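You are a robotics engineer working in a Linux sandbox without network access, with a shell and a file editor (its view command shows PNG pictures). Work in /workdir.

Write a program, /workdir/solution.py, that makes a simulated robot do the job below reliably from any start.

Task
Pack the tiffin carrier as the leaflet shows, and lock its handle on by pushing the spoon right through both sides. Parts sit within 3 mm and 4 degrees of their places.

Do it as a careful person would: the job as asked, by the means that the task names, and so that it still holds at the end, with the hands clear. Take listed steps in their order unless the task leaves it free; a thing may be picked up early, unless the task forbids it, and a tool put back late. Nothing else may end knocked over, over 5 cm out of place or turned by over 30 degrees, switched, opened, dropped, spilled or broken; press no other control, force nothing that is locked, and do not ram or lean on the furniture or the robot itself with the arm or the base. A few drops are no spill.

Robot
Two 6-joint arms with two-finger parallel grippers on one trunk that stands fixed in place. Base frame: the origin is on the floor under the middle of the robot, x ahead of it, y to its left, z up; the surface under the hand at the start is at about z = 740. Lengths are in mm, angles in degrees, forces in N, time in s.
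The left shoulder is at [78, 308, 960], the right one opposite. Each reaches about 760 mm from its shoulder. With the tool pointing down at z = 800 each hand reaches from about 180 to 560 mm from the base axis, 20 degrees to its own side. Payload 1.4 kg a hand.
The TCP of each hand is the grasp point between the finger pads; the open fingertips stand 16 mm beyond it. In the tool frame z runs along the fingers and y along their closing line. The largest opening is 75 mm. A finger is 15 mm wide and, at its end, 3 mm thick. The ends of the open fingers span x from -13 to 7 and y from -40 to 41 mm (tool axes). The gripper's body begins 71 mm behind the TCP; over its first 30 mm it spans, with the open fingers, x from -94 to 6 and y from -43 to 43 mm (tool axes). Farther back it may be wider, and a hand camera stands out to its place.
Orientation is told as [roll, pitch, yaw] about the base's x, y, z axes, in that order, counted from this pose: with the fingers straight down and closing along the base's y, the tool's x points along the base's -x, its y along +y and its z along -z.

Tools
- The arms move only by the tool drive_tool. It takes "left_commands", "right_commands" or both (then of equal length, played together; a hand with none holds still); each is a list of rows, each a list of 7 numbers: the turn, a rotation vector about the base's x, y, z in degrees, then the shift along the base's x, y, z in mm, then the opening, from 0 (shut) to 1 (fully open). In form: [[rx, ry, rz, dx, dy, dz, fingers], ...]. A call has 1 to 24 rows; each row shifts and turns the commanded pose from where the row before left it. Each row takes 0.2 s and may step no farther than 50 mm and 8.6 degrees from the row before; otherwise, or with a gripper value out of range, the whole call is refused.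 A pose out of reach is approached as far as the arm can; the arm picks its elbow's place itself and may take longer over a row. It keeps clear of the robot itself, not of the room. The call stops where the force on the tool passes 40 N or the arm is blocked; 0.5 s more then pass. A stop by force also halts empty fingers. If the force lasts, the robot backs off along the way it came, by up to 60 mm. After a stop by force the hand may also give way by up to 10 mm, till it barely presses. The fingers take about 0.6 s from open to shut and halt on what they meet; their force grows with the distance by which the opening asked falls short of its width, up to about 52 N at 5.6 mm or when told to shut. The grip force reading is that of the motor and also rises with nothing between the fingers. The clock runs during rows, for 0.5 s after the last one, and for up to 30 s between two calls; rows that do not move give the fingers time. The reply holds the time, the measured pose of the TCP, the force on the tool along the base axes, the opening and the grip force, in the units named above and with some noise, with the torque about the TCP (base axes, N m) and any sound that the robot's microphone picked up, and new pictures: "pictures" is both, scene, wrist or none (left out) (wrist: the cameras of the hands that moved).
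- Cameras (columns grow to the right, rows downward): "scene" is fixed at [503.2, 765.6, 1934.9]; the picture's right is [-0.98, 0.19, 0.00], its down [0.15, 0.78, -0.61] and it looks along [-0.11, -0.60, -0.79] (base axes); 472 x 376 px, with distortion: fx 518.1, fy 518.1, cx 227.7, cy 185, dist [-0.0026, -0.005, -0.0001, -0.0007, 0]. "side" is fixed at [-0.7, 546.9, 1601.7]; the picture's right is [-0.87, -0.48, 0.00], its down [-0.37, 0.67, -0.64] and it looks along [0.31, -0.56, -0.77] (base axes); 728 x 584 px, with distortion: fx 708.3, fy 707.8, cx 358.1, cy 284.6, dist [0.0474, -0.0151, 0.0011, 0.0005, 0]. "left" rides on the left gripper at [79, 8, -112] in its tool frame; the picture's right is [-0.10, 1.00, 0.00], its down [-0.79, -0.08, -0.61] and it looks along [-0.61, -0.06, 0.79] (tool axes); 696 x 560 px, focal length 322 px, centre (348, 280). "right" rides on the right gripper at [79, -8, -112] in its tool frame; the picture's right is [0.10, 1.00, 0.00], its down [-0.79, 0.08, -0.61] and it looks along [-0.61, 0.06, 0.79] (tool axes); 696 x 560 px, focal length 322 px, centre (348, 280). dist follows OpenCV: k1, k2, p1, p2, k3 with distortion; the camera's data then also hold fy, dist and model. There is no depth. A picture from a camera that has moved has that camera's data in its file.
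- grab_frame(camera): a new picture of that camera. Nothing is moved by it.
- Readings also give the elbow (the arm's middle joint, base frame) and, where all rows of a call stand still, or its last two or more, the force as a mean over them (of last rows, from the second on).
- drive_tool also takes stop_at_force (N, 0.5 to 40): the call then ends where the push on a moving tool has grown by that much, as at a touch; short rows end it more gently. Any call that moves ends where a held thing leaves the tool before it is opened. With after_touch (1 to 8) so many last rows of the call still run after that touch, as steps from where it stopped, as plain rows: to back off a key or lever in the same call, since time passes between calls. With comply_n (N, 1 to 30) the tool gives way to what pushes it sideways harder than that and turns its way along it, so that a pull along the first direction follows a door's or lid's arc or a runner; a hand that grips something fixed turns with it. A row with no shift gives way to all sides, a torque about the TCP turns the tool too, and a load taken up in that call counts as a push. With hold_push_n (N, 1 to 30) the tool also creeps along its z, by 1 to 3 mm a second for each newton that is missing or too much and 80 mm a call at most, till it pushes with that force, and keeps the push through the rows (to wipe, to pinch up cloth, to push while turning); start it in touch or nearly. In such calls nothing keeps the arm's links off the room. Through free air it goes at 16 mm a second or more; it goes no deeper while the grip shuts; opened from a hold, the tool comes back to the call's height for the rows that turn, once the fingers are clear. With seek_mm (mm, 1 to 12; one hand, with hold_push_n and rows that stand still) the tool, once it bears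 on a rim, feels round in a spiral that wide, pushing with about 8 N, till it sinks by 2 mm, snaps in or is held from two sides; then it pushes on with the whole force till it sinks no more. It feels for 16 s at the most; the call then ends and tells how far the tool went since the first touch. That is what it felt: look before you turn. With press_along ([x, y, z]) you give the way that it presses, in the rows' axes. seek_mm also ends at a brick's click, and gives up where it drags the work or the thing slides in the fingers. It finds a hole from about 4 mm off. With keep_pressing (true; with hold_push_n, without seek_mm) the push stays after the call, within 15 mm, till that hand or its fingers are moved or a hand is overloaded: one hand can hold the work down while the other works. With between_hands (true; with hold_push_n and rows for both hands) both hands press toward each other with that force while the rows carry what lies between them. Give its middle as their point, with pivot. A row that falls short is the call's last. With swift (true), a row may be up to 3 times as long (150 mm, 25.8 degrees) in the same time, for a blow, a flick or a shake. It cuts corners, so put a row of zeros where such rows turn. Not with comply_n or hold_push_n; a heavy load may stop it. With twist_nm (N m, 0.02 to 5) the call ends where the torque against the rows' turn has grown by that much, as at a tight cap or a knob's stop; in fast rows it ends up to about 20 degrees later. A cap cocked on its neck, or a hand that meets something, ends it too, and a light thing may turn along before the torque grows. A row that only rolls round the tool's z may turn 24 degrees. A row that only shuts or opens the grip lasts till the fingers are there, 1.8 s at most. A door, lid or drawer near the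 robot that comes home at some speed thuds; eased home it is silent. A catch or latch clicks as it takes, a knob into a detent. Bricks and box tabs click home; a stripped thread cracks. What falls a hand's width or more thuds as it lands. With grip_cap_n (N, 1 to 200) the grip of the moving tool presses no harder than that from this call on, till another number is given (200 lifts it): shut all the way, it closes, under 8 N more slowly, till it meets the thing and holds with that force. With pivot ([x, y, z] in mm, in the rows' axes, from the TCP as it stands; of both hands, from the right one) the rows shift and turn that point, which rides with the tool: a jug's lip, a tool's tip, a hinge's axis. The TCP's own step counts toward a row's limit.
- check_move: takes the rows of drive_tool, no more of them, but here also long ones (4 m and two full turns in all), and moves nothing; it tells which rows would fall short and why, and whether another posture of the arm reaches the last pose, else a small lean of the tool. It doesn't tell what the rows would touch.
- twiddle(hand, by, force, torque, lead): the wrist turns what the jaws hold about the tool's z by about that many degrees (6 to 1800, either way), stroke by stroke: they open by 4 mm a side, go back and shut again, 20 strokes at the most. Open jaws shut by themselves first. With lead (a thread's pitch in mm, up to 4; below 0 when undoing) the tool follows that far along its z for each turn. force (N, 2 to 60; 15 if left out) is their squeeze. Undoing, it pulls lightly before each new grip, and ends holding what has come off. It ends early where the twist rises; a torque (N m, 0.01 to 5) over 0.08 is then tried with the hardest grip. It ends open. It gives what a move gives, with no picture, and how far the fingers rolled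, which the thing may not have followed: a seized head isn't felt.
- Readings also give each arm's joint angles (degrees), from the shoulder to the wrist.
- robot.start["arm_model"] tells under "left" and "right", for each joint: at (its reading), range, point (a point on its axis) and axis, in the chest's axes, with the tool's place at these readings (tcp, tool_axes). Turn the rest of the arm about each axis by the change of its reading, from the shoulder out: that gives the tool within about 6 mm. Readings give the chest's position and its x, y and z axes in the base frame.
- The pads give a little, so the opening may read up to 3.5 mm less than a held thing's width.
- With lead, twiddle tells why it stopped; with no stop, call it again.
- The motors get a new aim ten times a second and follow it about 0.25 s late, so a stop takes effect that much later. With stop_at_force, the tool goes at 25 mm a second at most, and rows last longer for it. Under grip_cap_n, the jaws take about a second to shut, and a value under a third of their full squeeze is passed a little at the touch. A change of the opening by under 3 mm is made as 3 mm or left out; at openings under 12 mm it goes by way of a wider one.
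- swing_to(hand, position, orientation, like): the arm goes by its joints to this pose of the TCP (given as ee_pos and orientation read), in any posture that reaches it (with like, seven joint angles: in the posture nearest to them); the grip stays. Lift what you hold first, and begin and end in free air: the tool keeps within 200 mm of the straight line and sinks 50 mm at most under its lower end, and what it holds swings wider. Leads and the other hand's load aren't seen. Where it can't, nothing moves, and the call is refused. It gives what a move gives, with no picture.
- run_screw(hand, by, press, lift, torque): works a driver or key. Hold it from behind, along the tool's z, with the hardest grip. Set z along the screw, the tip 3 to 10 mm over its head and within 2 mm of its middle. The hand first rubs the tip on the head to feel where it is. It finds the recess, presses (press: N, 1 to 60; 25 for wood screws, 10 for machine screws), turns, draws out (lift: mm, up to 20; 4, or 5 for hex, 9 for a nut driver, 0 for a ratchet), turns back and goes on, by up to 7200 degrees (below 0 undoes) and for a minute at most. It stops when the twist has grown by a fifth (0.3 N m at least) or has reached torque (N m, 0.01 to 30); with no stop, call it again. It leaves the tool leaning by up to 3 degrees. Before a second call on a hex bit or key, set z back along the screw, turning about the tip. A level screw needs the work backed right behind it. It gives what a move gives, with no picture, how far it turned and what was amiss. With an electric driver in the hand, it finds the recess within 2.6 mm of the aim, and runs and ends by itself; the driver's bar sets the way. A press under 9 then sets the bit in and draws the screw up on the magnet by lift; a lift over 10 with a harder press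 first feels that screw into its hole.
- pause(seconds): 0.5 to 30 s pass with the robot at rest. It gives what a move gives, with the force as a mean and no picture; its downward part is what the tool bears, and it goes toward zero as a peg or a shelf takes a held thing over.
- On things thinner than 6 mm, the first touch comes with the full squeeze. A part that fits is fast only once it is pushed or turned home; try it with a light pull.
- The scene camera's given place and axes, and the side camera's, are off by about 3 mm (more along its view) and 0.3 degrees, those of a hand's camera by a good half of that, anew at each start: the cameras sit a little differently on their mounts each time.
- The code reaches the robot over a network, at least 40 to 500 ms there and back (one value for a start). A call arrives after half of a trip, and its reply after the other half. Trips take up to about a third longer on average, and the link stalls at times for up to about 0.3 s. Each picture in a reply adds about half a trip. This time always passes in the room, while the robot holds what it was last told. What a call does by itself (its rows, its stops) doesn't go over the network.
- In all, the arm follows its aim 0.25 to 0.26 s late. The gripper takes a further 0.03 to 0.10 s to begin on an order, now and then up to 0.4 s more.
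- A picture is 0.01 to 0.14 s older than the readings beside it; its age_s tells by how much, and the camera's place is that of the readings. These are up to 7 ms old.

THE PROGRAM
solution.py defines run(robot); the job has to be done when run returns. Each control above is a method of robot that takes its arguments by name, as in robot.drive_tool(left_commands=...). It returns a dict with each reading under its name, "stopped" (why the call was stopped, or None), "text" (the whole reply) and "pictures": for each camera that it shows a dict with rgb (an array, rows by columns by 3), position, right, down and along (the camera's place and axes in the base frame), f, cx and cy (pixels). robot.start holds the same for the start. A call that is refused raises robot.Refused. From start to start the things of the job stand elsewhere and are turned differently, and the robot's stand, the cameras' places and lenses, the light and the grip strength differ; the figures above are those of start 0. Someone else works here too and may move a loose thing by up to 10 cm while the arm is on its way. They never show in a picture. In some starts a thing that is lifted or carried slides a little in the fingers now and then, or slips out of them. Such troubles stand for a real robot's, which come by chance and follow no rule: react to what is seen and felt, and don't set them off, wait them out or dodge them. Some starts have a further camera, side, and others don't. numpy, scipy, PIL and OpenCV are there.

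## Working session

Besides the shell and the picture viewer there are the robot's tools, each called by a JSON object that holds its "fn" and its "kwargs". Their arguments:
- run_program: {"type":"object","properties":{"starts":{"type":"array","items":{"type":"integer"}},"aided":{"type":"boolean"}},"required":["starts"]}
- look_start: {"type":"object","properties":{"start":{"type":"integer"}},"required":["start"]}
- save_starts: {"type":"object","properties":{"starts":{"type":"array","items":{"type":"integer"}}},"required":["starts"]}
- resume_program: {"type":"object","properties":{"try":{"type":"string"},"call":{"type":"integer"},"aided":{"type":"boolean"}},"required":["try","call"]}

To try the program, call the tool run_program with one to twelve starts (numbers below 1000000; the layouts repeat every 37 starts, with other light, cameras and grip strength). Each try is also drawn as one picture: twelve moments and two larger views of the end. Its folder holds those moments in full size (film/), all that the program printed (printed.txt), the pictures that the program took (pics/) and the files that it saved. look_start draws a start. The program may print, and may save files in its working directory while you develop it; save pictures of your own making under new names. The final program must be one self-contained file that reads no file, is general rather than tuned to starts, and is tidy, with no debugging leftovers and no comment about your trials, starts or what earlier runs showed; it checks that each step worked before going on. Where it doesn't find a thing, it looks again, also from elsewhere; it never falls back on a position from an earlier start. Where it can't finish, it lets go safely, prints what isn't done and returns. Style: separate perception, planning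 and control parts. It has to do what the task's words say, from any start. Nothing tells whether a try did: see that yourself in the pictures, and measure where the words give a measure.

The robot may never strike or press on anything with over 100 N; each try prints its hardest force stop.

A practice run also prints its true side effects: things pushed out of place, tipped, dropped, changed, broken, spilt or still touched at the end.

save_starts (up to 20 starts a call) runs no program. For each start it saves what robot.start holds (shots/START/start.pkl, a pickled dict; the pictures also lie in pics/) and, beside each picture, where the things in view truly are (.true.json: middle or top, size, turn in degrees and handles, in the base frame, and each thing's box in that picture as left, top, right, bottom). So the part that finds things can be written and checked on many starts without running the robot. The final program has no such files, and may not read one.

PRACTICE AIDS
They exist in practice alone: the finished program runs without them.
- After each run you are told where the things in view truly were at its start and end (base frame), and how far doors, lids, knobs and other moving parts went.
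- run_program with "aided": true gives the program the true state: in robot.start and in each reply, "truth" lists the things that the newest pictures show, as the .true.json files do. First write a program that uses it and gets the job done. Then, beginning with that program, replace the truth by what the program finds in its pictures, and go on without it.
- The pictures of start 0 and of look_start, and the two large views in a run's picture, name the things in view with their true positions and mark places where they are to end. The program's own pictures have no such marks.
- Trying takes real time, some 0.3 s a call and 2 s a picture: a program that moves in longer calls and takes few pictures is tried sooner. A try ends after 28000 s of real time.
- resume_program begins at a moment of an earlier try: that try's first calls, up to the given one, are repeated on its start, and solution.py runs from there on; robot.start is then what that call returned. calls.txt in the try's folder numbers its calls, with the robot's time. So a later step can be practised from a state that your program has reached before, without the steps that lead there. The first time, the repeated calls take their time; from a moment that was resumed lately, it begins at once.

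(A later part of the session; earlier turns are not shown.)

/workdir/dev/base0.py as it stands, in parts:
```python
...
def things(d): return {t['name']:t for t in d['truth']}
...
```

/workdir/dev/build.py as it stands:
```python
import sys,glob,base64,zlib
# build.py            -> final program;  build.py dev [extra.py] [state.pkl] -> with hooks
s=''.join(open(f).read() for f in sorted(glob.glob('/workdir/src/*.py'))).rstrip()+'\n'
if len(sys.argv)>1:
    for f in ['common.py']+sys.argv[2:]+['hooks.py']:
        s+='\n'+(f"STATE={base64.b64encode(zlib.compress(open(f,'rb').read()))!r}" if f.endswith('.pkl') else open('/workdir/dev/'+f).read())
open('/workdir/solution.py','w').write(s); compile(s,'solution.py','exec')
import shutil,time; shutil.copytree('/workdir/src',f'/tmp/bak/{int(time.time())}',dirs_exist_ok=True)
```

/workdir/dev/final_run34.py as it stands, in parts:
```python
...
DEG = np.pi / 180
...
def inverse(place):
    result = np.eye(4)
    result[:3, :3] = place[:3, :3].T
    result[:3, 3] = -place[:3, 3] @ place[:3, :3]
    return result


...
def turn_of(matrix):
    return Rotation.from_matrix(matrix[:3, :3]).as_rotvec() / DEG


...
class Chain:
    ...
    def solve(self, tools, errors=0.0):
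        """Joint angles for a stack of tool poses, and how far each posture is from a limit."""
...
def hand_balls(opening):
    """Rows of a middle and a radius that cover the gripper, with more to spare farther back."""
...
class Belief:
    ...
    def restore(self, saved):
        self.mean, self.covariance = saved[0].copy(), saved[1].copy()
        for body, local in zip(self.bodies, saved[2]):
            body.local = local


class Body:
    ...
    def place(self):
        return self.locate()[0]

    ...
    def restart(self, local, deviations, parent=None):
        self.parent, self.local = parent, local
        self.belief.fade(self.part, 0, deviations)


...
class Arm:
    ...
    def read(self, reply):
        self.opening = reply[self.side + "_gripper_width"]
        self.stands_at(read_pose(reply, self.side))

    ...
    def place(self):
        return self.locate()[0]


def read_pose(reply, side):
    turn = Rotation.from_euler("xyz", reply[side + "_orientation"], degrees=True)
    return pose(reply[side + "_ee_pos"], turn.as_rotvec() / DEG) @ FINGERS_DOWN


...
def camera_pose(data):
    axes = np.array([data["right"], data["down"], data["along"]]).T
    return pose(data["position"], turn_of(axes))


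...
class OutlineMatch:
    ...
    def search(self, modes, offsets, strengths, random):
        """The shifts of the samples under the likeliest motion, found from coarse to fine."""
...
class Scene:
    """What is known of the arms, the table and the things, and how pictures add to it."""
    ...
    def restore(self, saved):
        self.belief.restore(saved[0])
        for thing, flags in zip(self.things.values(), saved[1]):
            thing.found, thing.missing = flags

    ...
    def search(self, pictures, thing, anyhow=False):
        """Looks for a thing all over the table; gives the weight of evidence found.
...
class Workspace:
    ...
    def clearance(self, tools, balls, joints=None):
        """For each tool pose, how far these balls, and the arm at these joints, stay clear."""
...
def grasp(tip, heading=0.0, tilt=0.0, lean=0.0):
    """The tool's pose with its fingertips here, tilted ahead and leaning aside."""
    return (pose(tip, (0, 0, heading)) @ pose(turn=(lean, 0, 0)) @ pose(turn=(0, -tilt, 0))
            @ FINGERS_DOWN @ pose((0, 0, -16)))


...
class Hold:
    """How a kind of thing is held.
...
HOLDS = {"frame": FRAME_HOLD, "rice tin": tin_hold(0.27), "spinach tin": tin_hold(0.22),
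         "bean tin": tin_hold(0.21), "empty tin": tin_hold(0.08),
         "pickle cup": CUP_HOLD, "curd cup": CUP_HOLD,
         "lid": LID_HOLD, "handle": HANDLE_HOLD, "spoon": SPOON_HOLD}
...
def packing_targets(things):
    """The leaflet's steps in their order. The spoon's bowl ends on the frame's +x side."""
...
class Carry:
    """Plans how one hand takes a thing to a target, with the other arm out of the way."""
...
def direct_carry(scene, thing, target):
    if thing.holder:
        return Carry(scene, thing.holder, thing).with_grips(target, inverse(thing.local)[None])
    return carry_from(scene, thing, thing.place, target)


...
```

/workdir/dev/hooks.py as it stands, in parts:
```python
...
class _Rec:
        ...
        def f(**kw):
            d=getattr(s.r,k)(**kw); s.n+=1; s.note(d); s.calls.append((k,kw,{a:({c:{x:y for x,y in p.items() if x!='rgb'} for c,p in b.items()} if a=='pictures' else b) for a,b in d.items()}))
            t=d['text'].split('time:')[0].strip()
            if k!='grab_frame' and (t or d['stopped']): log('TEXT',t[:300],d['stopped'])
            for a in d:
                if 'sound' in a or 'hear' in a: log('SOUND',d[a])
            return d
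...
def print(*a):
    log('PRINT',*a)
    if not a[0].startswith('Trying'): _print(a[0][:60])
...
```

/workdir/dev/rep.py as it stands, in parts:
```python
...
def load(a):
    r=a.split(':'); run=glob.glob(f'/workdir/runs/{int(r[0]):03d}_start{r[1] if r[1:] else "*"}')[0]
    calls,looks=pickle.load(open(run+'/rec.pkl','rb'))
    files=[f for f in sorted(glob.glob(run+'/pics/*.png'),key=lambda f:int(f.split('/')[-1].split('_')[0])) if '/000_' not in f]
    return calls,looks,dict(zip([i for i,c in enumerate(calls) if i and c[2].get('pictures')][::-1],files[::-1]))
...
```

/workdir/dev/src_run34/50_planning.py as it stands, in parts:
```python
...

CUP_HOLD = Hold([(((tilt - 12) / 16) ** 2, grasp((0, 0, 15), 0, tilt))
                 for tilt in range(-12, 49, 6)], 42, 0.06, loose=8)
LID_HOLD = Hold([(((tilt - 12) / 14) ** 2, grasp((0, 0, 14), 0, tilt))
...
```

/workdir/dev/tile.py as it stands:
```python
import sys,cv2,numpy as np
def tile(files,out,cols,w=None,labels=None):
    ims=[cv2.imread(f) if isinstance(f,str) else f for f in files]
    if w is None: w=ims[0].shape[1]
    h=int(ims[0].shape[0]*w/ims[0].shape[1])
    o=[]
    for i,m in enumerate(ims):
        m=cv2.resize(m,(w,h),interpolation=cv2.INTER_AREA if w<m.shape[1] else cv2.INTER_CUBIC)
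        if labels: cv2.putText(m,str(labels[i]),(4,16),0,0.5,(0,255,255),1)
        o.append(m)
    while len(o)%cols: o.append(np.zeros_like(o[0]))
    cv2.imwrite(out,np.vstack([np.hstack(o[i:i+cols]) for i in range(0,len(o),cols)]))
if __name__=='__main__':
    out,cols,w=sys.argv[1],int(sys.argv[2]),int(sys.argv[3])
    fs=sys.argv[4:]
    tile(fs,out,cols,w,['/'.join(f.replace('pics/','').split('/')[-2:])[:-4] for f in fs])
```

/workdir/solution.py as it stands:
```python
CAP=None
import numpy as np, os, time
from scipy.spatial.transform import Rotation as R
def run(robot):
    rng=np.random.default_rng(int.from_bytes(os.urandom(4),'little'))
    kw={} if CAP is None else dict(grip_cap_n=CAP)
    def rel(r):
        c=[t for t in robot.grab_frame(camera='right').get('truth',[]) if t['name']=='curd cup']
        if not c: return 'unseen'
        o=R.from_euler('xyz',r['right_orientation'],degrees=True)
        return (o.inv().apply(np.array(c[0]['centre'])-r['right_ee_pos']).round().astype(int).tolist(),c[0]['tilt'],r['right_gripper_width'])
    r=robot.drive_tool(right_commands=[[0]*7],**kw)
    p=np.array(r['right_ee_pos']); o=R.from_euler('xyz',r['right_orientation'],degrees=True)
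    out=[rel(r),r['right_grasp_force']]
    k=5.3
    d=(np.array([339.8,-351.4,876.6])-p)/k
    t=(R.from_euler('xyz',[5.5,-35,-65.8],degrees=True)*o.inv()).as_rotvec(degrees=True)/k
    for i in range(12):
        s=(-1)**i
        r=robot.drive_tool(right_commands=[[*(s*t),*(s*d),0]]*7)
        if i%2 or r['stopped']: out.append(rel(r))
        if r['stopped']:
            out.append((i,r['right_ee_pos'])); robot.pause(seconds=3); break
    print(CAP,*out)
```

```bash
cd /workdir && cp dev/final_run34.py solution.py && cat > dev/slides2.py <<'E'
import glob,pickle,re,os,numpy as np,collections
out=collections.defaultdict(list); cnt=collections.Counter()
for r in sorted(glob.glob('/workdir/runs/0*_start*')):
    if int(r.split('/')[-1][:3])<21 or not os.path.exists(r+'/rec.pkl'): continue
    calls,looks=pickle.load(open(r+'/rec.pkl','rb'))
    prev={}
    for l in looks:
        T=np.linalg.inv(l['tool']); s=l['side']
        if l['opening']>44 or l['opening']<0.8: prev.pop(s,None); continue
        names=[n for n in l['things'] if n not in('leaflet','rest')]
        want={'cup':41,'lid':20,'handle':14,'spoon':30,'tin':2,'frame':2}
        names=[n for n in names if abs(want[n.split()[-1]]-l['opening'])<3]
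        if not names: continue
        def d(n):
            p=(np.linalg.inv(l['things'][n])@l['tool']@[0,0,16,1])[:3]
            if 'tin' in n: return np.hypot(np.hypot(*p[:2])-51,p[2]-33)
            if n=='frame': return np.hypot(abs(p[0])-56,p[2]-190)
            return np.linalg.norm(p)
        n=min(names,key=d)
        p=(np.linalg.inv(l['things'][n])@l['tool']@[0,0,16,1])[:3]
        if s in prev and prev[s][0]==n:
            if p[2]-prev[s][1][2]>3: out[n.split()[-1]].append(round(p[2]-prev[s][1][2]))
        else:
            cnt[n.split()[-1]]+=1
            base={'cup':15,'lid':14,'frame':186}.get(n.split()[-1])
            if base and p[2]-base>4: out[n.split()[-1]].append(round(p[2]-base))
        prev[s]=(n,p)
for n in cnt: print(n,cnt[n],sorted(out[n]))
E
python3 dev/slides2.py
```

```text
lid 769 [5, 33, 52, 53, 59, 64, 64, 64, 65, 66, 66, 66, 66, 66, 66, 66, 66, 66, 66, 66, 66, 66, 67, 67, 67, 67, 67, 67, 67, 67, 67, 67, 67, 67, 68, 68, 68, 68, 68, 68, 68, 68, 68, 68, 68, 68, 68, 68, 68, 68, 68, 68, 68, 68, 68, 68, 68, 68, 68, 68, 68, 68, 68, 68, 68, 68, 69, 69, 69, 69, 69, 69, 69, 69, 69, 69, 69, 69, 69, 69, 69, 69, 69, 69, 69, 69, 69, 69, 69, 69, 69, 69, 69, 69, 69, 69, 69, 69, 69, 69, 69, 69, 69, 69, 69, 69, 69, 69, 69, 69, 69, 69, 69, 69, 69, 69, 69, 69, 69, 69, 69, 69, 69, 69, 69, 69, 69, 69, 69, 69, 70, 70, 70, 70, 70, 70, 70, 70, 70, 70, 70, 70, 70, 70, 70, 70, 70, 70, 70, 70, 70, 70, 70, 70, 70, 70, 70, 70, 70, 70, 70, 70, 70, 70, 70, 70, 70, 70, 70, 70, 70, 70, 70, 70, 70, 70, 70, 70, 70, 70, 70, 70, 70, 70, 70, 70, 70, 70, 70, 70, 70, 70, 70, 70, 70, 70, 70, 70, 70, 70, 70, 70, 70, 70, 70, 70, 70, 70, 70, 70, 70, 70, 70, 70, 70, 70, 70, 70, 70, 70, 70, 70, 70, 70, 70, 70, 70, 70, 70, 70, 71, 71, 71, 71, 71, 71, 71, 71, 71, 71, 71, 71, 71,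 71, 71, 71, 71, 71, 71, 71, 71, 71, 71, 71, 71, 71, 71, 71, 71, 71, 71, 71, 71, 71, 71, 71, 71, 71, 71, 71, 71, 71, 71, 71, 71, 71, 71, 71, 71, 71, 71, 71, 71, 71, 71, 71, 71, 71, 71, 71, 71, 71, 71, 71, 71, 71, 71, 71, 71, 71, 71, 71, 71, 71, 71, 71, 71, 71, 71, 71, 71, 71, 71, 71, 71, 71, 71, 71, 71, 71, 71, 71, 71, 71, 71, 71, 71, 71, 71, 71, 71, 71, 71, 71, 71, 71, 71, 71, 71, 71, 71, 71, 71, 71, 71, 71, 71, 71, 71, 71, 71, 71, 71, 71, 71, 72, 72, 72, 72, 72, 72, 72, 72, 72, 72, 72, 72, 72, 72, 72, 72, 72, 72, 72, 72, 72, 72, 72, 72, 72, 72, 72, 72, 72, 72, 72, 72, 72, 72, 72, 72, 72, 72, 72, 72, 72, 72, 72, 72, 72, 72, 72, 72, 72, 72, 72, 72, 72, 72, 72, 72, 73, 73, 73, 73, 73, 73, 73, 73, 73, 73, 73, 73, 73, 73, 73, 73, 73, 73, 73, 73, 73, 73, 73, 73, 73, 74, 74, 74, 74, 74, 74, 75, 75, 75, 75, 75, 78, 84, 107, 107, 107, 108, 108, 108, 108, 108, 108, 108, 108, 108, 108, 108, 108, 108, 108, 108, 109, 109, 109, 109, 109, 109, 109, 109, 109, 109, 109, 109, 109, 109, 110, 110, 110, 110, 110, 110, 110, 110, 110, 111, 111, 111, 111, 111, 111, 112, 113, 113, 113, 113, 116, 116, 142, 145, 145, 145, 145, 146, 146, 146, 146, 146, 147, 147, 147, 147, 147, 147, 147, 148, 148, 148, 148, 148, 148, 148, 148, 148, 149, 149, 149, 149, 149, 149, 149, 150, 150, 150, 150, 150, 150, 150, 150, 150, 151, 151, 151, 151, 151, 152, 154, 156, 185, 185, 185, 186, 186, 186, 186, 186, 186, 187, 187, 187, 187, 187, 187, 187, 187, 187, 187, 187, 187, 187, 187, 187, 187, 188, 188, 188, 188, 188, 188, 188, 188, 188, 188, 188, 189, 189, 189, 189, 189, 189, 189, 189, 190, 190, 191, 196, 197, 197, 217, 222, 223, 223, 223, 224, 224, 224, 224, 224, 224, 224, 224, 224, 224, 225, 225, 225, 225, 225, 225, 225, 225, 225, 225, 225, 225, 225, 226, 226, 226, 226, 226, 226, 226, 226, 226, 226, 226, 226, 226, 226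, 226, 226, 226, 226, 226, 226, 227, 227, 227, 227, 227, 227, 227, 227, 227, 227, 227, 227, 227, 227, 227, 227, 227, 227, 227, 227, 227, 228, 228, 228, 228, 228, 228, 229]
frame 73 [3, 7]
handle 395 [3, 3, 4, 4, 4, 4, 5, 5, 5, 5, 6, 6, 7, 7, 8, 9, 10]
tin 405 [3, 3, 3, 4, 5, 5, 5, 7, 14]
cup 373 [4, 5, 5, 6, 6, 7, 7, 50, 50, 51, 52, 52, 52, 55]
spoon 313 [4, 4]
```

```bash
cd /workdir && cat dev/lib.py | head -20; cat > dev/cupdepth.py <<'E'
import sys,glob,pickle,re
exec(open('/workdir/dev/final_run34.py').read()); exec(open('/workdir/dev/common.py').read())
res=collections.defaultdict(list)
for r in sorted(glob.glob('/workdir/runs/03[0-3]_start*')):
    m=re.search(r'(\d+) DONE empty tin',open(r+'/log.txt').read())
    d=pickle.load(open(f'{r}/state{m[1]}.pkl','rb'))
    sc=Scene(d['start']); restore(sc,d); tg=packing_targets(sc.things)
    for name in ('pickle cup','curd cup'):
        t=sc.things[name]
        for z in (15,12,10,8):
            HOLDS[name]=Hold([(((tilt-12)/16)**2,grasp((0,0,z),0,tilt)) for tilt in range(-12,49,6)],42,0.06,loose=8)
            p=direct_carry(sc,t,tg[name])
            if p.target:
                tool=tg[name].place(yaw=p.yaw)@p.grip
                c=Carry(sc,p.side,t)
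                res[name,z].append((p.cost,c.space.clearance(tool[None],hand_balls(50))[0],np.arccos(-p.grip[2,2])/DEG,(p.yaw)))
            else: res[name,z].append((np.nan,)*4)
        t.restart(inverse(sc.things['frame'].place)@tg[name].place(),np.zeros(6),sc.things['frame'])
np.set_printoptions(precision=1,suppress=True)
for k,v in res.items():
    v=np.array(v); print(k,'none',np.isnan(v[:,0]).sum(),'of',len(v),*[f'{n} {np.nanpercentile(v[:,i],[0,50,100])}' for i,n in enumerate(('cost','gap','tilt','yaw'))])
E
time python3 dev/cupdepth.py
```

```text
import sys,glob,pickle,types,os
sys.path.insert(0,'/workdir/dev')
os.environ['OPENBLAS_NUM_THREADS']='1'
for _f in sorted(glob.glob(os.environ.get('SRC','/workdir/src')+'/*.py')): exec(compile(open(_f).read(),_f,'exec'))
from tile import tile
np.set_printoptions(precision=2,suppress=True,linewidth=200,sign=' ',floatmode='fixed')
exec(compile(open('/workdir/dev/common.py').read(),'/workdir/dev/common.py','exec'))
def replay(path):
    "yields (scene, picture, index) over an exploration log"
    L=pickle.load(open(path,'rb')); sc=Scene(L[0][2]); sc.truth=truth_poses(L[0][2])
    for i,(t,c,d) in enumerate(L):
        if 'truth' in d: sc.truth.update(truth_poses(d))
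    for i,(t,c,d) in enumerate(L):
        if t.startswith('move'):
            for h,a in sc.arms.items():
                C=np.eye(4);C[:3,3],C[:3,:3]=c[h]; a.moved(d,C)
        if t.startswith('pic'):
            for h,p in d['pictures'].items():
                if h in sc.arms: yield sc,sc.picture(h,p),i
('pickle cup', 15) none 6 of 48 cost [29.3 38.1 53.5] gap [0.3 2.5 6.5] tilt [ 0. 12. 36.] yaw [  0. 180. 180.]
('pickle cup', 12) none 6 of 48 cost [29.7 38.8 53.5] gap [0.3 2.7 6. ] tilt [ 0.  6. 36.] yaw [  0. 180. 180.]
('pickle cup', 10) none 8 of 48 cost [31.4 41.7 53.8] gap [0.3 1.7 5.1] tilt [ 0.  6. 36.] yaw [  0. 180. 180.]
('pickle cup', 8) none 9 of 48 cost [33.  46.1 72.6] gap [0.  0.7 4.3] tilt [ 0.  6. 36.] yaw [  0. 180. 185.]
('curd cup', 15) none 4 of 48 cost [25.5 31.4 47.7] gap [3.6 6.5 7.2] tilt [24. 36. 42.] yaw [175. 180. 180.]
('curd cup', 12) none 4 of 48 cost [26.  31.9 48.4] gap [4.5 6.5 7.2] tilt [30. 36. 42.] yaw [175. 180. 180.]
('curd cup', 10) none 4 of 48 cost [27.  32.9 50. ] gap [3.4 5.9 6.6] tilt [30. 36. 42.] yaw [175. 180. 180.]
('curd cup', 8) none 4 of 48 cost [28.8 34.7 52. ] gap [2.  4.7 5.1] tilt [30. 36. 42.] yaw [175. 180. 180.]
real	0m58.133s
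user	1m46.327s
sys	0m4.664s
```

```bash
cd /workdir && python3 - <<'E'
p='src/50_planning.py'; s=open(p).read()
a='''CUP_HOLD = Hold([(((tilt - 12) / 16) ** 2, grasp((0, 0, 15), 0, tilt))
                 for tilt in range(-12, 49, 6)], 42, 0.06, loose=8)'''
b='''CUP_HOLD = Hold([(((tilt - 12) / 16) ** 2 + height - 10, grasp(UP * height, 0, tilt))
                 for tilt in range(-12, 49, 6) for height in (10, 12, 15)], 42, 0.06, loose=8)'''
assert a in s; open(p,'w').write(s.replace(a,b))
E
grep -B3 -A2 swing runs/034_start175/calls.txt | tr '\n' ';'
```

```text
487 1110.6 s drive_tool;488 1110.8 s grab_frame;489 1112.8 s drive_tool;490 1113.6 s swing_to;491 1114.5 s swing_to;492 1117.1 s drive_tool;493 1118.3 s drive_tool;--;536 1243.5 s drive_tool;537 1243.7 s grab_frame;538 1245.6 s drive_tool;539 1246.5 s swing_to;540 1247.3 s swing_to;541 1249.9 s drive_tool;542 1251.2 s drive_tool;
```

View /workdir/runs/034_start175/film.png

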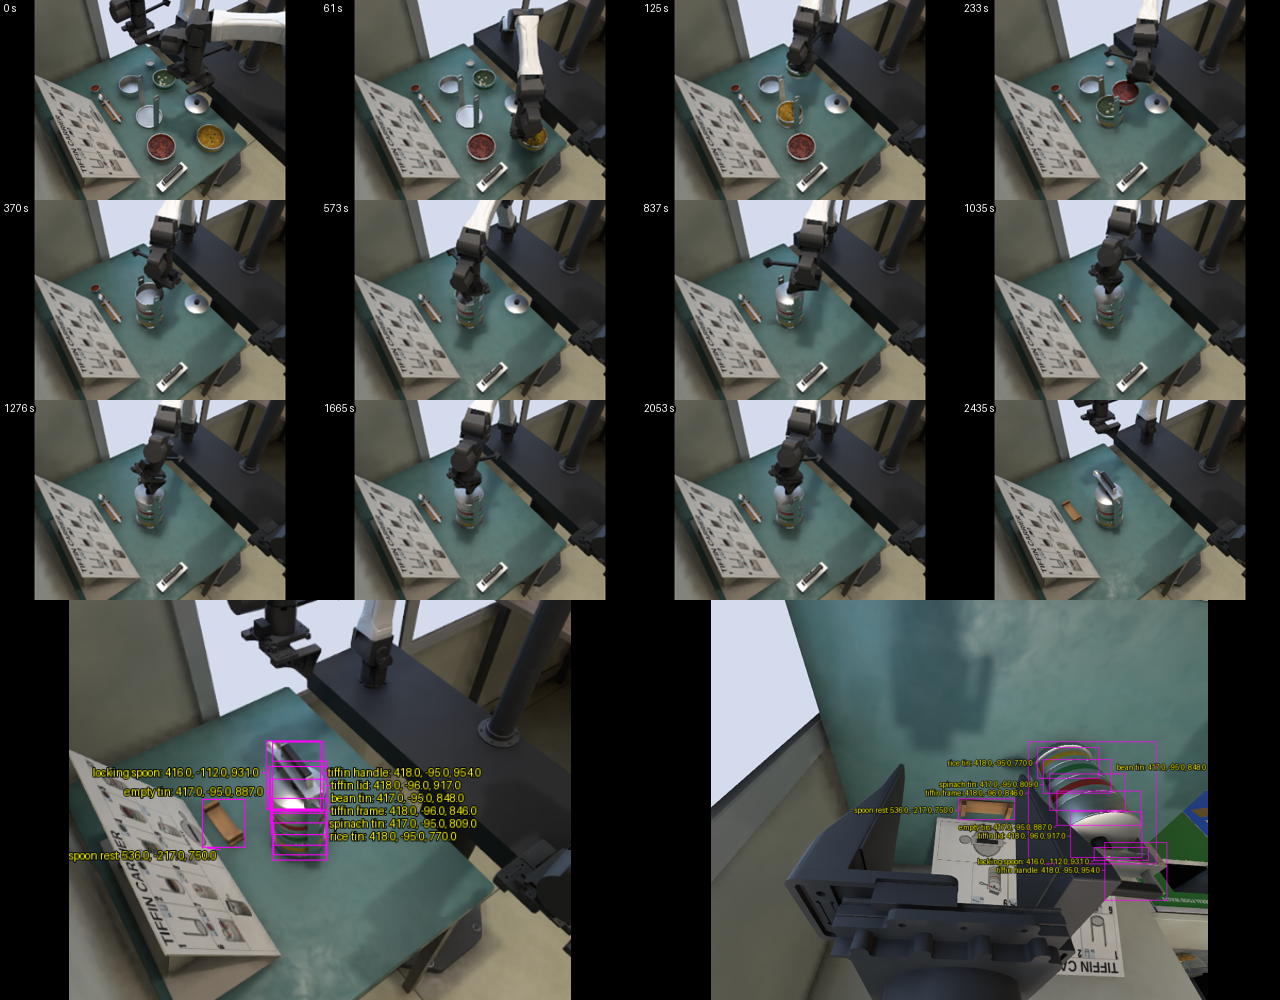

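```bash
cd /workdir && python3 dev/build.py dev && cd runs/034_start175 && python3 - <<'E'
import glob,re
calls=[l.split() for l in open('calls.txt')]
g=[c for c in calls if c[3]=='grab_frame']
p=sorted([f for f in glob.glob('pics/*.png') if not f.startswith('pics/000')],key=lambda f:int(re.search(r'\d+',f)[0]))
print(len(g),len(p))
print(' '.join(f"{c[0]}:{float(c[1]):.0f}s={f[5:-10]}" for c,f in zip(g,p) if 820<float(c[1])<1130))
E
```

```text
284 284
388:833s=436 390:838s=439 393:841s=442 396:847s=445 399:852s=448 401:854s=450 403:856s=452 409:870s=458 412:878s=461 421:911s=471 429:938s=480 438:968s=489 441:972s=492 444:976s=495 447:981s=499 449:983s=501 454:999s=506 461:1016s=513 463:1021s=515 472:1055s=525 481:1088s=534 488:1111s=542 495:1120s=549 498:1124s=552 500:1126s=554
```

{"fn": "run_program", "kwargs": {"starts": [175,179], "aided": true}}

```text
start 175: the program ran to its end; ended at 1278 s after 594 calls; force stops 0; side effects: none; picture: runs/040_start175/film.png
truly, at the start (base frame, mm): tiffin frame middle [418.0, -100.0, 846.0], turned -93.0 degrees; rice tin middle [287.0, 131.0, 762.0], turned 74.0 degrees; spinach tin middle [253.0, -217.0, 762.0], turned -87.0 degrees; bean tin middle [466.0, 54.0, 762.0], turned 20.0 degrees; empty tin middle [401.0, -275.0, 762.0], turned -85.0 degrees; curd cup middle [240.0, -352.0, 753.0], turned 68.0 degrees; pickle cup middle [539.0, -362.0, 753.0], turned -96.0 degrees; tiffin lid middle [207.0, -35.0, 753.0], turned 118.0 degrees; tiffin handle middle [500.0, 166.0, 774.0], turned -173.0 degrees; locking spoon middle [536.0, -229.0, 760.0], turned -89.0 degrees; spoon rest middle [536.0, -217.0, 750.0], turned -89.0 degrees; tiffin leaflet middle [681.0, -115.0, 873.0],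 turned -91.0 degrees
truly, at the end (base frame, mm): tiffin frame middle [417.0, -96.0, 846.0], turned -92.0 degrees; rice tin middle [417.0, -95.0, 770.0], turned 102.0 degrees; spinach tin middle [416.0, -95.0, 809.0], turned 92.0 degrees; bean tin middle [415.0, -95.0, 848.0], turned 21.0 degrees; empty tin middle [416.0, -94.0, 887.0], turned -57.0 degrees; curd cup middle [415.0, -70.0, 885.0], turned 52.0 degrees; pickle cup middle [415.0, -120.0, 885.0], turned 104.0 degrees; tiffin lid middle [416.0, -94.0, 917.0], turned -100.0 degrees; tiffin handle middle [418.0, -95.0, 954.0], turned 88.0 degrees; locking spoon middle [415.0, -114.0, 931.0], turned -92.0 degrees; spoon rest middle [536.0, -217.0, 750.0], turned -89.0 degrees
The carrier is packed and its handle is locked on.

start 179: the program ran to its end; ended at 1227 s after 500 calls; force stops 0; side effects: none; picture: runs/040_start179/film.png
truly, at the start (base frame, mm): tiffin frame middle [460.0, -122.0, 846.0], turned -73.0 degrees; rice tin middle [292.0, 62.0, 762.0], turned -78.0 degrees; spinach tin middle [317.0, -285.0, 762.0], turned -107.0 degrees; bean tin middle [455.0, 40.0, 762.0], turned 102.0 degrees; empty tin middle [474.0, -331.0, 762.0], turned -93.0 degrees; curd cup middle [326.0, -447.0, 753.0], turned 30.0 degrees; pickle cup middle [466.0, -474.0, 753.0], turned 162.0 degrees; tiffin lid middle [312.0, -130.0, 753.0], turned -88.0 degrees; tiffin handle middle [718.0, 96.0, 774.0], turned 134.0 degrees; locking spoon middle [572.0, -249.0, 760.0], turned -87.0 degrees; spoon rest middle [571.0, -236.0, 750.0], turned -87.0 degrees
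truly, at the end (base frame, mm): tiffin frame middle [461.0, -120.0, 846.0], turned -131.0 degrees; rice tin middle [461.0, -119.0, 770.0], turned -86.0 degrees; spinach tin middle [462.0, -120.0, 809.0], turned 21.0 degrees; bean tin middle [462.0, -120.0, 848.0], turned 76.0 degrees; empty tin middle [461.0, -120.0, 887.0], turned -41.0 degrees; curd cup middle [476.0, -101.0, 885.0], turned -178.0 degrees; pickle cup middle [445.0, -137.0, 885.0], turned -171.0 degrees; tiffin lid middle [461.0, -121.0, 917.0], turned -146.0 degrees; tiffin handle middle [462.0, -119.0, 954.0], turned -131.0 degrees; locking spoon middle [451.0, -133.0, 931.0], turned -132.0 degrees; spoon rest middle [571.0, -236.0, 750.0], turned -87.0 degrees
The carrier is packed and its handle is locked on.
```

```bash
cd /workdir && dev/ov 40; grep -h "SITS\|PLAN.*cup\|PLAN lid" runs/040_start175/log.txt | cut -c1-170 | sed 's/  */ /g'; cd runs/034_start175/pics && python3 /workdir/dev/tile.py /tmp/t.png 3 500 436_right.png 442_right.png 445_right.png 461_right.png 489_right.png 495_right.png
```

```text
175: 145 !bean;220 !empt;296 !pick;437 !lid ;
179: 472 !spoo;
 57 SITS True [-0.2 0.2 0.2] rice t est [-0.2 0.2 30.2] tilt 0.0 true [ 0.0 0.0 30.0] tilt 0 z [ 8.0 52.0] fr [417.0, -98.0] -93.0
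 98 SITS True [-1.2 -1.2 0.3] spinac est [-1.2 -1.2 69.3] tilt 0.0 true [-1.9 -1.1 69.0] tilt 0 z [ 47.0 91.0] fr [417.0, -98.0] -93.0
145 SITS False [-1.3 -1.3 0.2] bean t est [ -1.6 -1.6 108.2] tilt 0.0 true [ -0.9 -1.1 108.0] tilt 0 z [ 86.0 130.0] fr [417.0, -97.0] -93.0
177 SITS True [-0.2 -1.2 0.2] bean t est [ -0.5 -1.6 108.2] tilt 0.0 true [ 0.0 -1.0 108.0] tilt 0 z [ 86.0 130.0] fr [417.0, -96.0] -92.0
220 SITS False [-1.3 -1.5 0.2] empty est [ -1.4 -1.8 147.2] tilt 0.0 true [ -1.0 -1.0 147.0] tilt 0 z [ 125.0 169.0] fr [417.0, -96.0] -92.0
250 SITS True [-1.3 -1.4 0.2] empty est [ -1.3 -1.7 147.2] tilt 0.0 true [ -0.9 -2.0 147.0] tilt 0 z [ 125.0 169.0] fr [417.0, -96.0] -92.0
250 PLAN pickle cup right 38 direct yaw 180 tilt 0 way [ 0.0 0.0 50.0] cpu 0.3
265 PLAN pickle cup right 31 direct yaw 180 tilt 1 way [ 0.0 0.0 50.0] cpu 0.0
296 SITS False [-1.6 -0.7 0.3] pickle est [ 21.6 -1.9 145.3] tilt 0.0 true [ 22.1 -2.2 145.0] tilt 0 z [ 132.0 158.0] fr [417.0, -96.0] -92.0
296 PLAN pickle cup right 34 direct yaw 180 tilt 0 way [ 0.0 0.0 50.0] cpu 0.3
310 PLAN pickle cup right 25 direct yaw 180 tilt 0 way [ 0.0 0.0 50.0] cpu 0.0
329 SITS True [ 1.0 -0.4 0.2] pickle est [ 24.3 -1.6 145.2] tilt 0.0 true [ 24.1 -1.2 145.0] tilt 0 z [ 132.0 158.0] fr [417.0, -96.0] -92.0
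329 PLAN curd cup right 60 via [ 300.0 -195.0] yaw 315 tilt 12 way [ 0.0 0.0 40.0] cpu 7.8
343 PLAN curd cup right 52 via [ 300.0 -195.0] yaw 315 tilt 12 way [ 0.0 0.0 40.0] cpu 4.5
353 PLAN curd cup right 32 direct yaw 175 tilt 36 way [ 0.0 0.0 50.0] cpu 0.4
367 PLAN curd cup right 22 direct yaw 175 tilt 36 way [ 0.0 0.0 50.0] cpu 0.0
395 SITS True [-0.9 -1.3 0.2] curd c est [-25.6 -2.6 145.2] tilt 0.0 true [-24.9 -2.9 145.0] tilt 0 z [ 132.0 158.0] fr [417.0, -96.0] -92.0
395 PLAN lid right 32 direct yaw 235 tilt 9 way [ 0.0 -70.0 16.0] cpu 0.1
407 PLAN lid right 24 direct yaw 235 tilt 9 way [ 0.0 -70.0 16.0] cpu 0.0
437 SITS False [-1.1 -2.0 0.2] lid est [ -1.9 -3.2 177.2] tilt 0.0 true [ -1.9 -3.1 177.0] tilt 0 z [ 164.0 189.0] fr [417.0, -96.0] -92.0
437 PLAN lid right 17 direct yaw 100 tilt 27 way [ 0.0 -70.0 16.0] cpu 0.2
448 PLAN lid right 12 direct yaw 100 tilt 27 way [ 0.0 -70.0 16.0] cpu 0.1
461 SITS True [-1.1 -0.2 0.2] lid est [ -1.8 -1.4 177.2] tilt 0.0 true [ -2.0 -1.1 177.0] tilt 0 z [ 164.0 189.0] fr [417.0, -96.0] -92.0
509 SITS True [ 0.6 0.4 0.2] handle est [ 0.6 0.4 214.2] tilt 0.0 true [ -0.0 1.0 214.0] tilt 0 z [ 180.0 249.0] yaw -0.2/0.0 fr [417.0, -96.0] -92.0
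592 SITS True [ 0.4 -1.3 0.2] spoon est [ 17.4 -1.3 191.2] tilt 0.0 true [ 18.1 -1.4 191.0] tilt 0 z [ 187.0 195.0] yaw -0.3/0.0 fr [417.0, -96.0] -92.0
```

View /tmp/t.png

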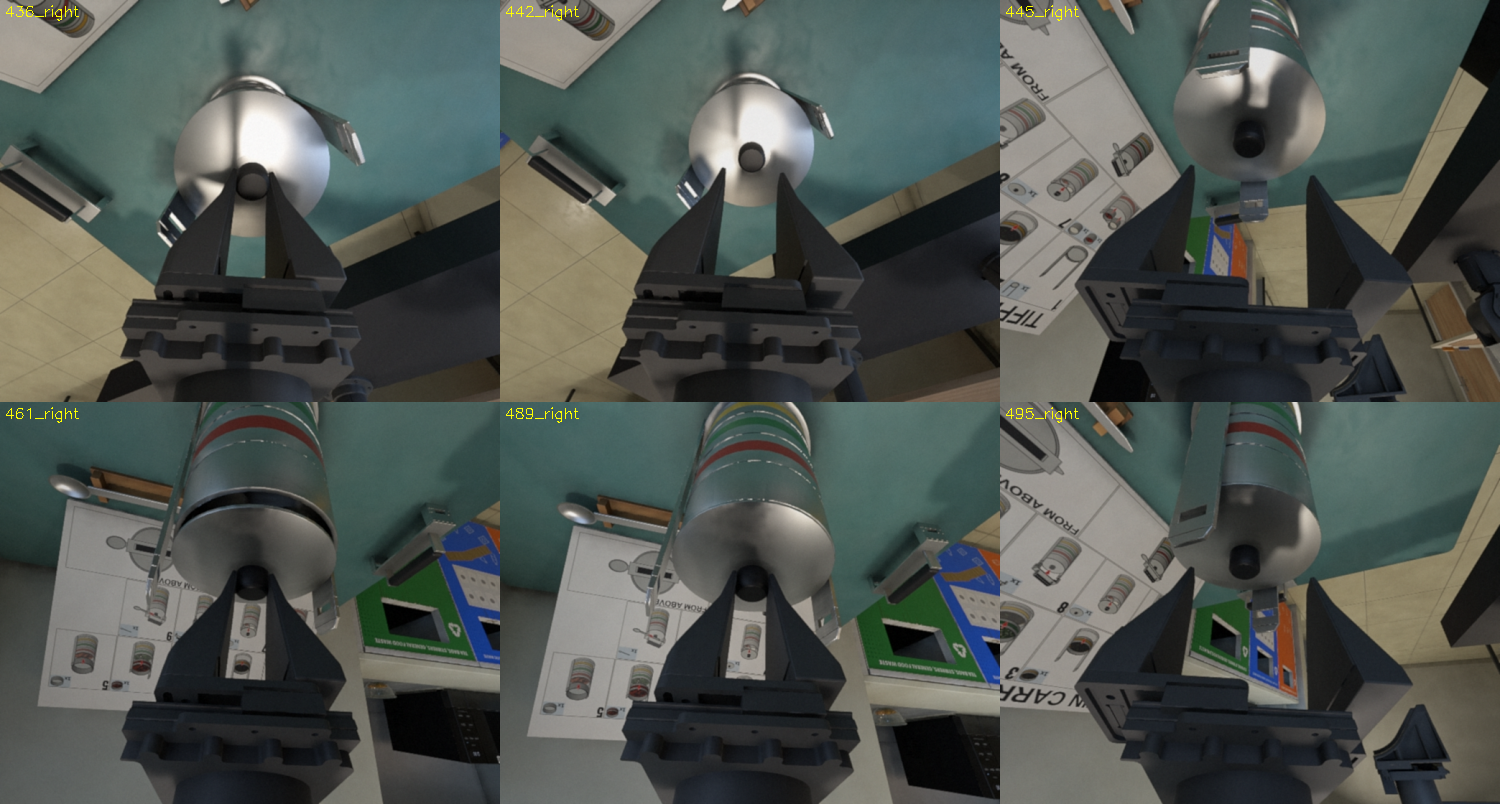

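```bash
cd /workdir && awk '($1>=200 && $1<=220) || ($1>=413 && $1<=437)' runs/040_start175/log.txt | grep -v " look " | sed 's/  */ /g; s/ fr \[.*//' | cut -c1-130
```

```text
200 rattle [ -8 11 -29 16 20 46] [ 0.8 -0.6 0.6]
201 rattle [22 -8 -5 20 31 12] [-0.8 0.1 0.7]
201 ease r [ 357.0 -107.0 918.0] err [-0.8 0.1 0.7] [-0.3 -0.1 0.1] F [2.3, 0.6, -0.4]
202 empty est [ -0.9 -2.7 154.8] tilt 0.3 true [ -0.9 -2.0 154.0] tilt 1 z [ 131.0 177.0]
203 rattle [-3 0 11 5 23 -8] [-0.1 -1.1 -0.5]
204 rattle [ -9 1 -32 54 22 5] [-0.1 -1.3 1.3]
205 rattle [-8 6 4 -6 18 -1] [ 0.5 -0.7 -0.5]
205 ease r [ 357.0 -106.0 918.0] err [ 0.5 -0.7 -0.5] [-0.2 -0.1 -0.1] F [0.2, 0.0, -0.1]
206 empty est [ -0.8 -2.1 153.7] tilt 0.2 true [ -0.9 -2.0 153.0] tilt 1 z [ 130.0 176.0]
207 rattle [ 7 -12 9 -2 7 -13] [-0.3 0.0 0.3]
207 ease r [ 357.0 -107.0 912.0] err [-0.3 0.0 0.3] [-0.0 -0.1 0.2] F [-3.7, -2.3, -2.3]
208 empty est [ -0.9 -1.9 148.7] tilt 0.1 true [ -1.0 -1.0 148.0] tilt 1 z [ 125.0 171.0]
209 rattle [ -1 22 -41 20 -16 -12] [ 0.7 1.0 0.4]
210 rattle [ -8 -22 45 -57 -31 1] [-0.1 0.5 -0.8]
210 ease r [ 357.0 -107.0 912.0] err [-0.1 0.5 -0.8] [ 0.5 -0.1 -0.1] F [-0.3, -1.0, -0.9]
211 empty est [ -1.0 -1.6 147.8] tilt 0.4 true [ -2.0 -1.1 147.0] tilt 0 z [ 125.0 170.0]
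212 rattle [ 2 3 -5 -5 21 30] [ 0.4 -0.2 0.0]
213 rattle [ 2 -8 6 -8 -2 3] [-0.1 0.2 0.2]
213 ease r [ 357.0 -106.0 912.0] err [-0.1 0.2 0.2] [ 0.1 -0.1 -0.0] F [2.0, 1.7, 0.8]
214 empty est [ -0.8 -1.9 148.3] tilt 0.0 true [ -1.0 -1.0 148.0] tilt 1 z [ 125.0 170.0]
215 fingers r 17 -> 17.2 0.0
216 slide r [ 358.0 -110.0 957.0] err [ 0.8 1.2 -0.3] [ 0.0 -0.1 0.2] F [0.7, 0.4, -2.5]
218 fingers r 75.0 -> 75.0 0.0
219 travel r [400.0 -92.0 950.0] err [-2.3 -1.3 -2.0] [ 0.4 0.7 0.5] F [2.9, 1.3, -0.1]
220 empty est [ -0.9 -2.4 148.0] tilt 0.6 true [ -1.0 -1.0 147.0] tilt 0 z [ 125.0 169.0]
220 SITS False [-1.3 -1.5 0.2] empty est [ -1.4 -1.8 147.2] tilt 0.0 true [ -1.0 -1.0 147.0] tilt 0 z [ 125.0 169.0]
220 PLAN empty tin right 18 direct yaw 175 tilt 20 way [ 0.0 -70.0 16.0] cpu 0.3
413 lid est [ -1.8 -33.1 196.1] tilt 0.8 true [ -1.9 -32.1 196.0] tilt 1 z [ 182.0 210.0]
414 slide r [403.0 -89.0 949.0] err [ 0.7 0.6 2.9] [ 0.1 -0.5 -0.2] F [-3.4, -3.3, -2.4]
415 lid est [ -2.4 -2.7 196.1] tilt 0.5 true [ -1.9 -2.1 196.0] tilt 1 z [ 182.0 209.0]
416 slide r [403.0 -89.0 942.0] err [-1.0 -1.4 0.4] [-0.1 -0.2 -0.3] F [-0.1, 0.8, 0.4]
417 lid est [ -0.6 -4.6 186.1] tilt 0.2 true [ -0.9 -4.0 186.0] tilt 0 z [ 173.0 199.0]
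418 rattle [ 20 -28 32 -15 24 29] [-1.0 -0.0 0.6]
418 ease r [403.0 -89.0 940.0] err [-1.0 -0.0 0.6] [-0.1 -0.3 -0.1] F [-0.9, -0.5, -1.2]
419 lid est [ -0.5 -4.0 184.5] tilt 0.3 true [ 0.1 -3.0 184.0] tilt 0 z [ 171.0 197.0]
420 rattle [ 5 0 -3 2 19 32] [-0.0 -0.2 0.3]
420 ease r [403.0 -88.0 940.0] err [-0.0 -0.2 0.3] [-0.1 -0.2 -0.3] F [-1.0, -0.8, -1.1]
421 lid est [ -2.5 -3.9 184.6] tilt 0.1 true [ -1.9 -3.1 184.0] tilt 0 z [ 171.0 197.0]
422 rattle [ -7 -25 9 -22 -1 -27] [ 0.7 0.2 1.3]
423 rattle [ 0 6 -23 10 -18 -2] [ 0.1 0.8 0.4]
424 rattle [12 5 -9 17 -3 2] [-0.8 0.6 -0.0]
424 ease r [403.0 -88.0 934.0] err [-0.8 0.6 -0.0] [-0.1 0.1 0.1] F [-1.8, -1.6, -1.1]
425 lid est [ -1.9 -3.6 178.4] tilt 0.1 true [ -1.9 -3.1 178.0] tilt 0 z [ 165.0 191.0]
426 rattle [-17 -8 31 -46 4 -12] [ 1.0 -0.8 -0.8]
427 rattle [ 6 21 -15 16 -11 -21] [-0.4 0.7 -0.8]
428 rattle [-8 -4 -7 19 1 29] [-0.2 -0.9 0.5]
428 ease r [403.0 -88.0 933.0] err [-0.2 -0.9 0.5] [-0.0 0.0 -0.4] F [2.4, 2.6, -0.3]
429 lid est [ -0.7 -3.9 178.5] tilt 0.1 true [ -0.9 -4.0 178.0] tilt 0 z [ 165.0 191.0]
430 rattle [ -3 15 -29 14 -15 -8] [ 0.4 0.6 0.2]
430 ease r [402.0 -89.0 933.0] err [ 0.4 0.6 0.2] [ 0.1 0.1 0.0] F [1.1, 0.4, -1.2]
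431 lid est [ -2.2 -3.2 178.4] tilt 0.2 true [ -1.9 -3.1 178.0] tilt 0 z [ 165.0 191.0]
432 fingers r 35 -> 34.5 0.0
433 slide r [400.0 -85.0 979.0] err [ 0.0 -0.8 -2.4] [-0.4 0.2 0.1] F [-1.1, -2.7, -1.5]
435 fingers r 75.0 -> 74.5 0.1
436 travel r [404.0 -83.0 965.0] err [-0.8 -3.3 -0.5] [-0.4 1.1 0.0] F [2.3, 2.3, 0.9]
437 lid est [ -1.5 -3.3 177.6] tilt 1.0 true [ -1.9 -3.1 177.0] tilt 0 z [ 164.0 189.0]
437 SITS False [-1.1 -2.0 0.2] lid est [ -1.9 -3.2 177.2] tilt 0.0 true [ -1.9 -3.1 177.0] tilt 0 z [ 164.0 189.0]
437 PLAN lid right 17 direct yaw 100 tilt 27 way [ 0.0 -70.0 16.0] cpu 0.2
```

```bash
cd /workdir && cat > dev/mount.py <<'E'
import sys,glob,pickle,re
exec(open('/workdir/dev/final_run34.py').read())
np.set_printoptions(precision=1,suppress=True,floatmode='fixed',sign=' ',linewidth=200)
rows=[]
for r in sorted(glob.glob('/workdir/runs/03[0-3]_start*')+glob.glob('/workdir/runs/040_start*')):
    calls,_=pickle.load(open(r+'/rec.pkl','rb')); st=calls[0][2]; s='right'
    M=inverse(read_pose(st,s))@camera_pose(st['pictures'][s]); E=[]
    for a,b in zip(calls[1:],calls[2:]):
        if a[0]=='drive_tool' and s+'_commands' in a[1] and b[0]=='grab_frame' and s in b[2]['pictures']:
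            e=inverse(read_pose(a[2],s))@camera_pose(b[2]['pictures'][s])@inverse(M); E.append(np.r_[e[:3,3],turn_of(e)])
    E=np.array(E); L=open(r+'/log.txt').read()
    rows.append((np.linalg.norm(np.median(E,0)[:3]),r[-3:],np.median(E,0),E.std(0)[:3],L.count('SITS False'),len(calls)))
rows.sort(key=lambda x:-x[0])
for x in rows[:8]+rows[-3:]: print(f'{x[0]:.2f}',*x[1:])
print(np.percentile([x[0] for x in rows],[25,50,75]))
print([k for k in calls[3][2]], list(calls[3][2]['pictures']['right']))
E
python3 dev/mount.py
```

```text
1.34 175 [-0.9  1.0 -0.1 -0.0  0.0  0.0] [ 0.5  0.6  0.2] 4 595
1.25 161 [-0.9 -0.9 -0.0  0.1 -0.0  0.0] [ 0.3  0.4  0.3] 2 525
1.16 153 [-0.3 -1.1  0.4  0.0 -0.0 -0.0] [ 0.2  0.5  0.2] 3 605
1.14 141 [ 0.3  1.0 -0.6  0.0  0.0 -0.0] [ 0.4  0.6  0.2] 0 408
1.10 158 [ 0.1 -1.1  0.1  0.0 -0.0 -0.0] [ 0.3  0.5  0.3] 3 578
1.09 157 [-0.9 -0.5  0.2 -0.0 -0.1  0.1] [ 0.4  0.3  0.3] 3 516
1.01 129 [-1.0 -0.2  0.0 -0.1  0.0 -0.0] [ 0.5  0.4  0.4] 0 437
0.96 135 [-0.7  0.5 -0.4  0.1 -0.0  0.0] [ 0.3  0.3  0.2] 4 552
0.24 136 [ 0.1  0.2 -0.1  0.1  0.0 -0.0] [ 0.3  0.4  0.2] 1 437
0.22 172 [-0.2  0.0  0.1 -0.1  0.0 -0.1] [ 0.2  0.2  0.3] 1 459
0.18 131 [-0.1  0.1 -0.1  0.0  0.0  0.0] [ 0.4  0.5  0.3] 0 388
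[ 0.5  0.6  0.8]
['stopped', 'text', 'taken', 'truth', 'pictures'] ['position', 'right', 'down', 'along', 'f', 'cx', 'cy', 'age_s']
```

```bash
cd /workdir && cat > dev/mount2.py <<'E'
import sys,glob,pickle,re
exec(open('/workdir/dev/final_run34.py').read())
np.set_printoptions(precision=2,suppress=True,floatmode='fixed',sign=' ',linewidth=200)
for r in [glob.glob(f'/workdir/runs/0[34][0-3]_start{n}')[0] for n in (175,161,153,141,136,131)]:
  calls,_=pickle.load(open(r+'/rec.pkl','rb')); st=calls[0][2]
  for s in ('right','left'):
    M=inverse(read_pose(st,s))@camera_pose(st['pictures'][s]); A=[];y=[];w=[]
    for a,b in zip(calls[1:],calls[2:]):
        if a[0]=='drive_tool' and s+'_commands' in a[1] and b[0]=='grab_frame' and s in b[2]['pictures']:
            T=read_pose(a[2],s); C=camera_pose(b[2]['pictures'][s])@inverse(M)
            A.append(np.c_[T[:3,:3],np.eye(3)]); y.append(C[:3,3]-T[:3,3]); w.append(turn_of(C@inverse(T)))
    A=np.vstack(A); o=[]
    for v in (y,w):
        v=np.concatenate(v); W=np.ones(len(v))
        for _ in range(10):
            x=np.linalg.lstsq(A*W[:,None],v*W,rcond=None)[0]; e=v-A@x; W=1/np.sqrt(1+(e/(2*np.median(abs(e))))**2)
        o+=['tool',x[:3],'base',x[3:],f'mad {np.median(abs(v)):.2f}->{np.median(abs(e)):.2f}']
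    print(r[-3:],s[0],*o[:5],'| turn',o[-1])
E
python3 dev/mount2.py
```

```text
175 r tool [-0.99  0.25  0.14] base [-0.88 -0.13  0.17] mad 0.55->0.13 | turn mad 0.03->0.03
175 l tool [ 0.43  0.16  0.22] base [ 0.30  0.14  0.21] mad 0.26->0.05 | turn mad 0.04->0.02
161 r tool [-0.11 -1.02 -0.00] base [ 0.19  0.80  0.31] mad 0.54->0.12 | turn mad 0.06->0.02
161 l tool [ 0.26  0.17  0.17] base [ 0.24 -0.25  0.16] mad 0.16->0.09 | turn mad 0.04->0.02
153 r tool [ 0.50 -0.76  0.21] base [ 0.76  0.45  0.24] mad 0.29->0.13 | turn mad 0.03->0.02
153 l tool [-0.01  0.23  0.00] base [-0.07 -0.08  0.17] mad 0.15->0.12 | turn mad 0.04->0.02
141 r tool [-0.28  0.69 -0.29] base [-0.45 -0.69  0.09] mad 0.52->0.11 | turn mad 0.04->0.02
141 l tool [-0.06  0.09  0.01] base [ 0.03  0.07  0.17] mad 0.23->0.12 | turn mad 0.03->0.02
136 r tool [-0.25  0.21  0.19] base [-0.19 -0.52  0.17] mad 0.23->0.11 | turn mad 0.04->0.03
136 l tool [-0.06 -0.53  0.32] base [-0.07  0.22 -0.05] mad 0.23->0.09 | turn mad 0.05->0.02
131 r tool [-0.57  0.21  0.33] base [-0.62 -0.48  0.29] mad 0.22->0.11 | turn mad 0.03->0.02
131 l tool [ 0.37 -0.34  0.33] base [ 0.15  0.14  0.29] mad 0.17->0.09 | turn mad 0.02->0.01
```

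```bash
cd /workdir && cat > dev/mount3.py <<'E'
import sys,glob,pickle,re
exec(open('/workdir/dev/final_run34.py').read())
np.set_printoptions(precision=2,suppress=True,floatmode='fixed',sign=' ',linewidth=200)
res=collections.defaultdict(list)
for r in sorted(glob.glob('/workdir/runs/03[0-3]_start*')+glob.glob('/workdir/runs/040_start*')):
    calls,_=pickle.load(open(r+'/rec.pkl','rb')); st=calls[0][2]; s='right'
    M=inverse(read_pose(st,s))@camera_pose(st['pictures'][s]); T=read_pose(st,s); rat=False
    x={g:np.zeros(6) for g in (0,0.03,0.06,0.15)}; N=np.eye(6); v=np.zeros(6); xl=np.zeros(6); E=collections.defaultdict(list)
    for k,kw,d in calls[1:]:
        if k=='drive_tool' and s+'_commands' in kw:
            T=read_pose(d,s); R=np.array(kw[s+'_commands'])[:,3:6]; rat=len(R)>8 and ((R[1:]*R[:-1]).sum(1)<0).mean()>0.7
        if k=='grab_frame' and s in d['pictures']:
            y=(camera_pose(d['pictures'][s])@inverse(M)-T)[:3,3]; A=np.c_[T[:3,:3],np.eye(3)]
            for g in x:
                e=y-A@x[g]; x[g]=x[g]+g*A.T@e.clip(-.7,.7)
                if rat: E[g].append(e)
            e=y-A@xl; N+=A.T@A; xl=xl+np.linalg.solve(N,A.T@e.clip(-1,1))
            if rat: E['ls'].append(e)
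    for g in E: res[g].append(np.sqrt((np.array(E[g])[:,:2]**2).sum(1).mean()))
for g in res: print(g,np.percentile(res[g],[25,50,75,100]))
E
python3 dev/mount3.py
```

```text
0 [ 0.58  0.78  0.91  1.48]
0.03 [ 0.34  0.39  0.45  0.53]
0.06 [ 0.32  0.37  0.40  0.50]
0.15 [ 0.30  0.36  0.39  0.47]
ls [ 0.29  0.33  0.37  0.46]
```

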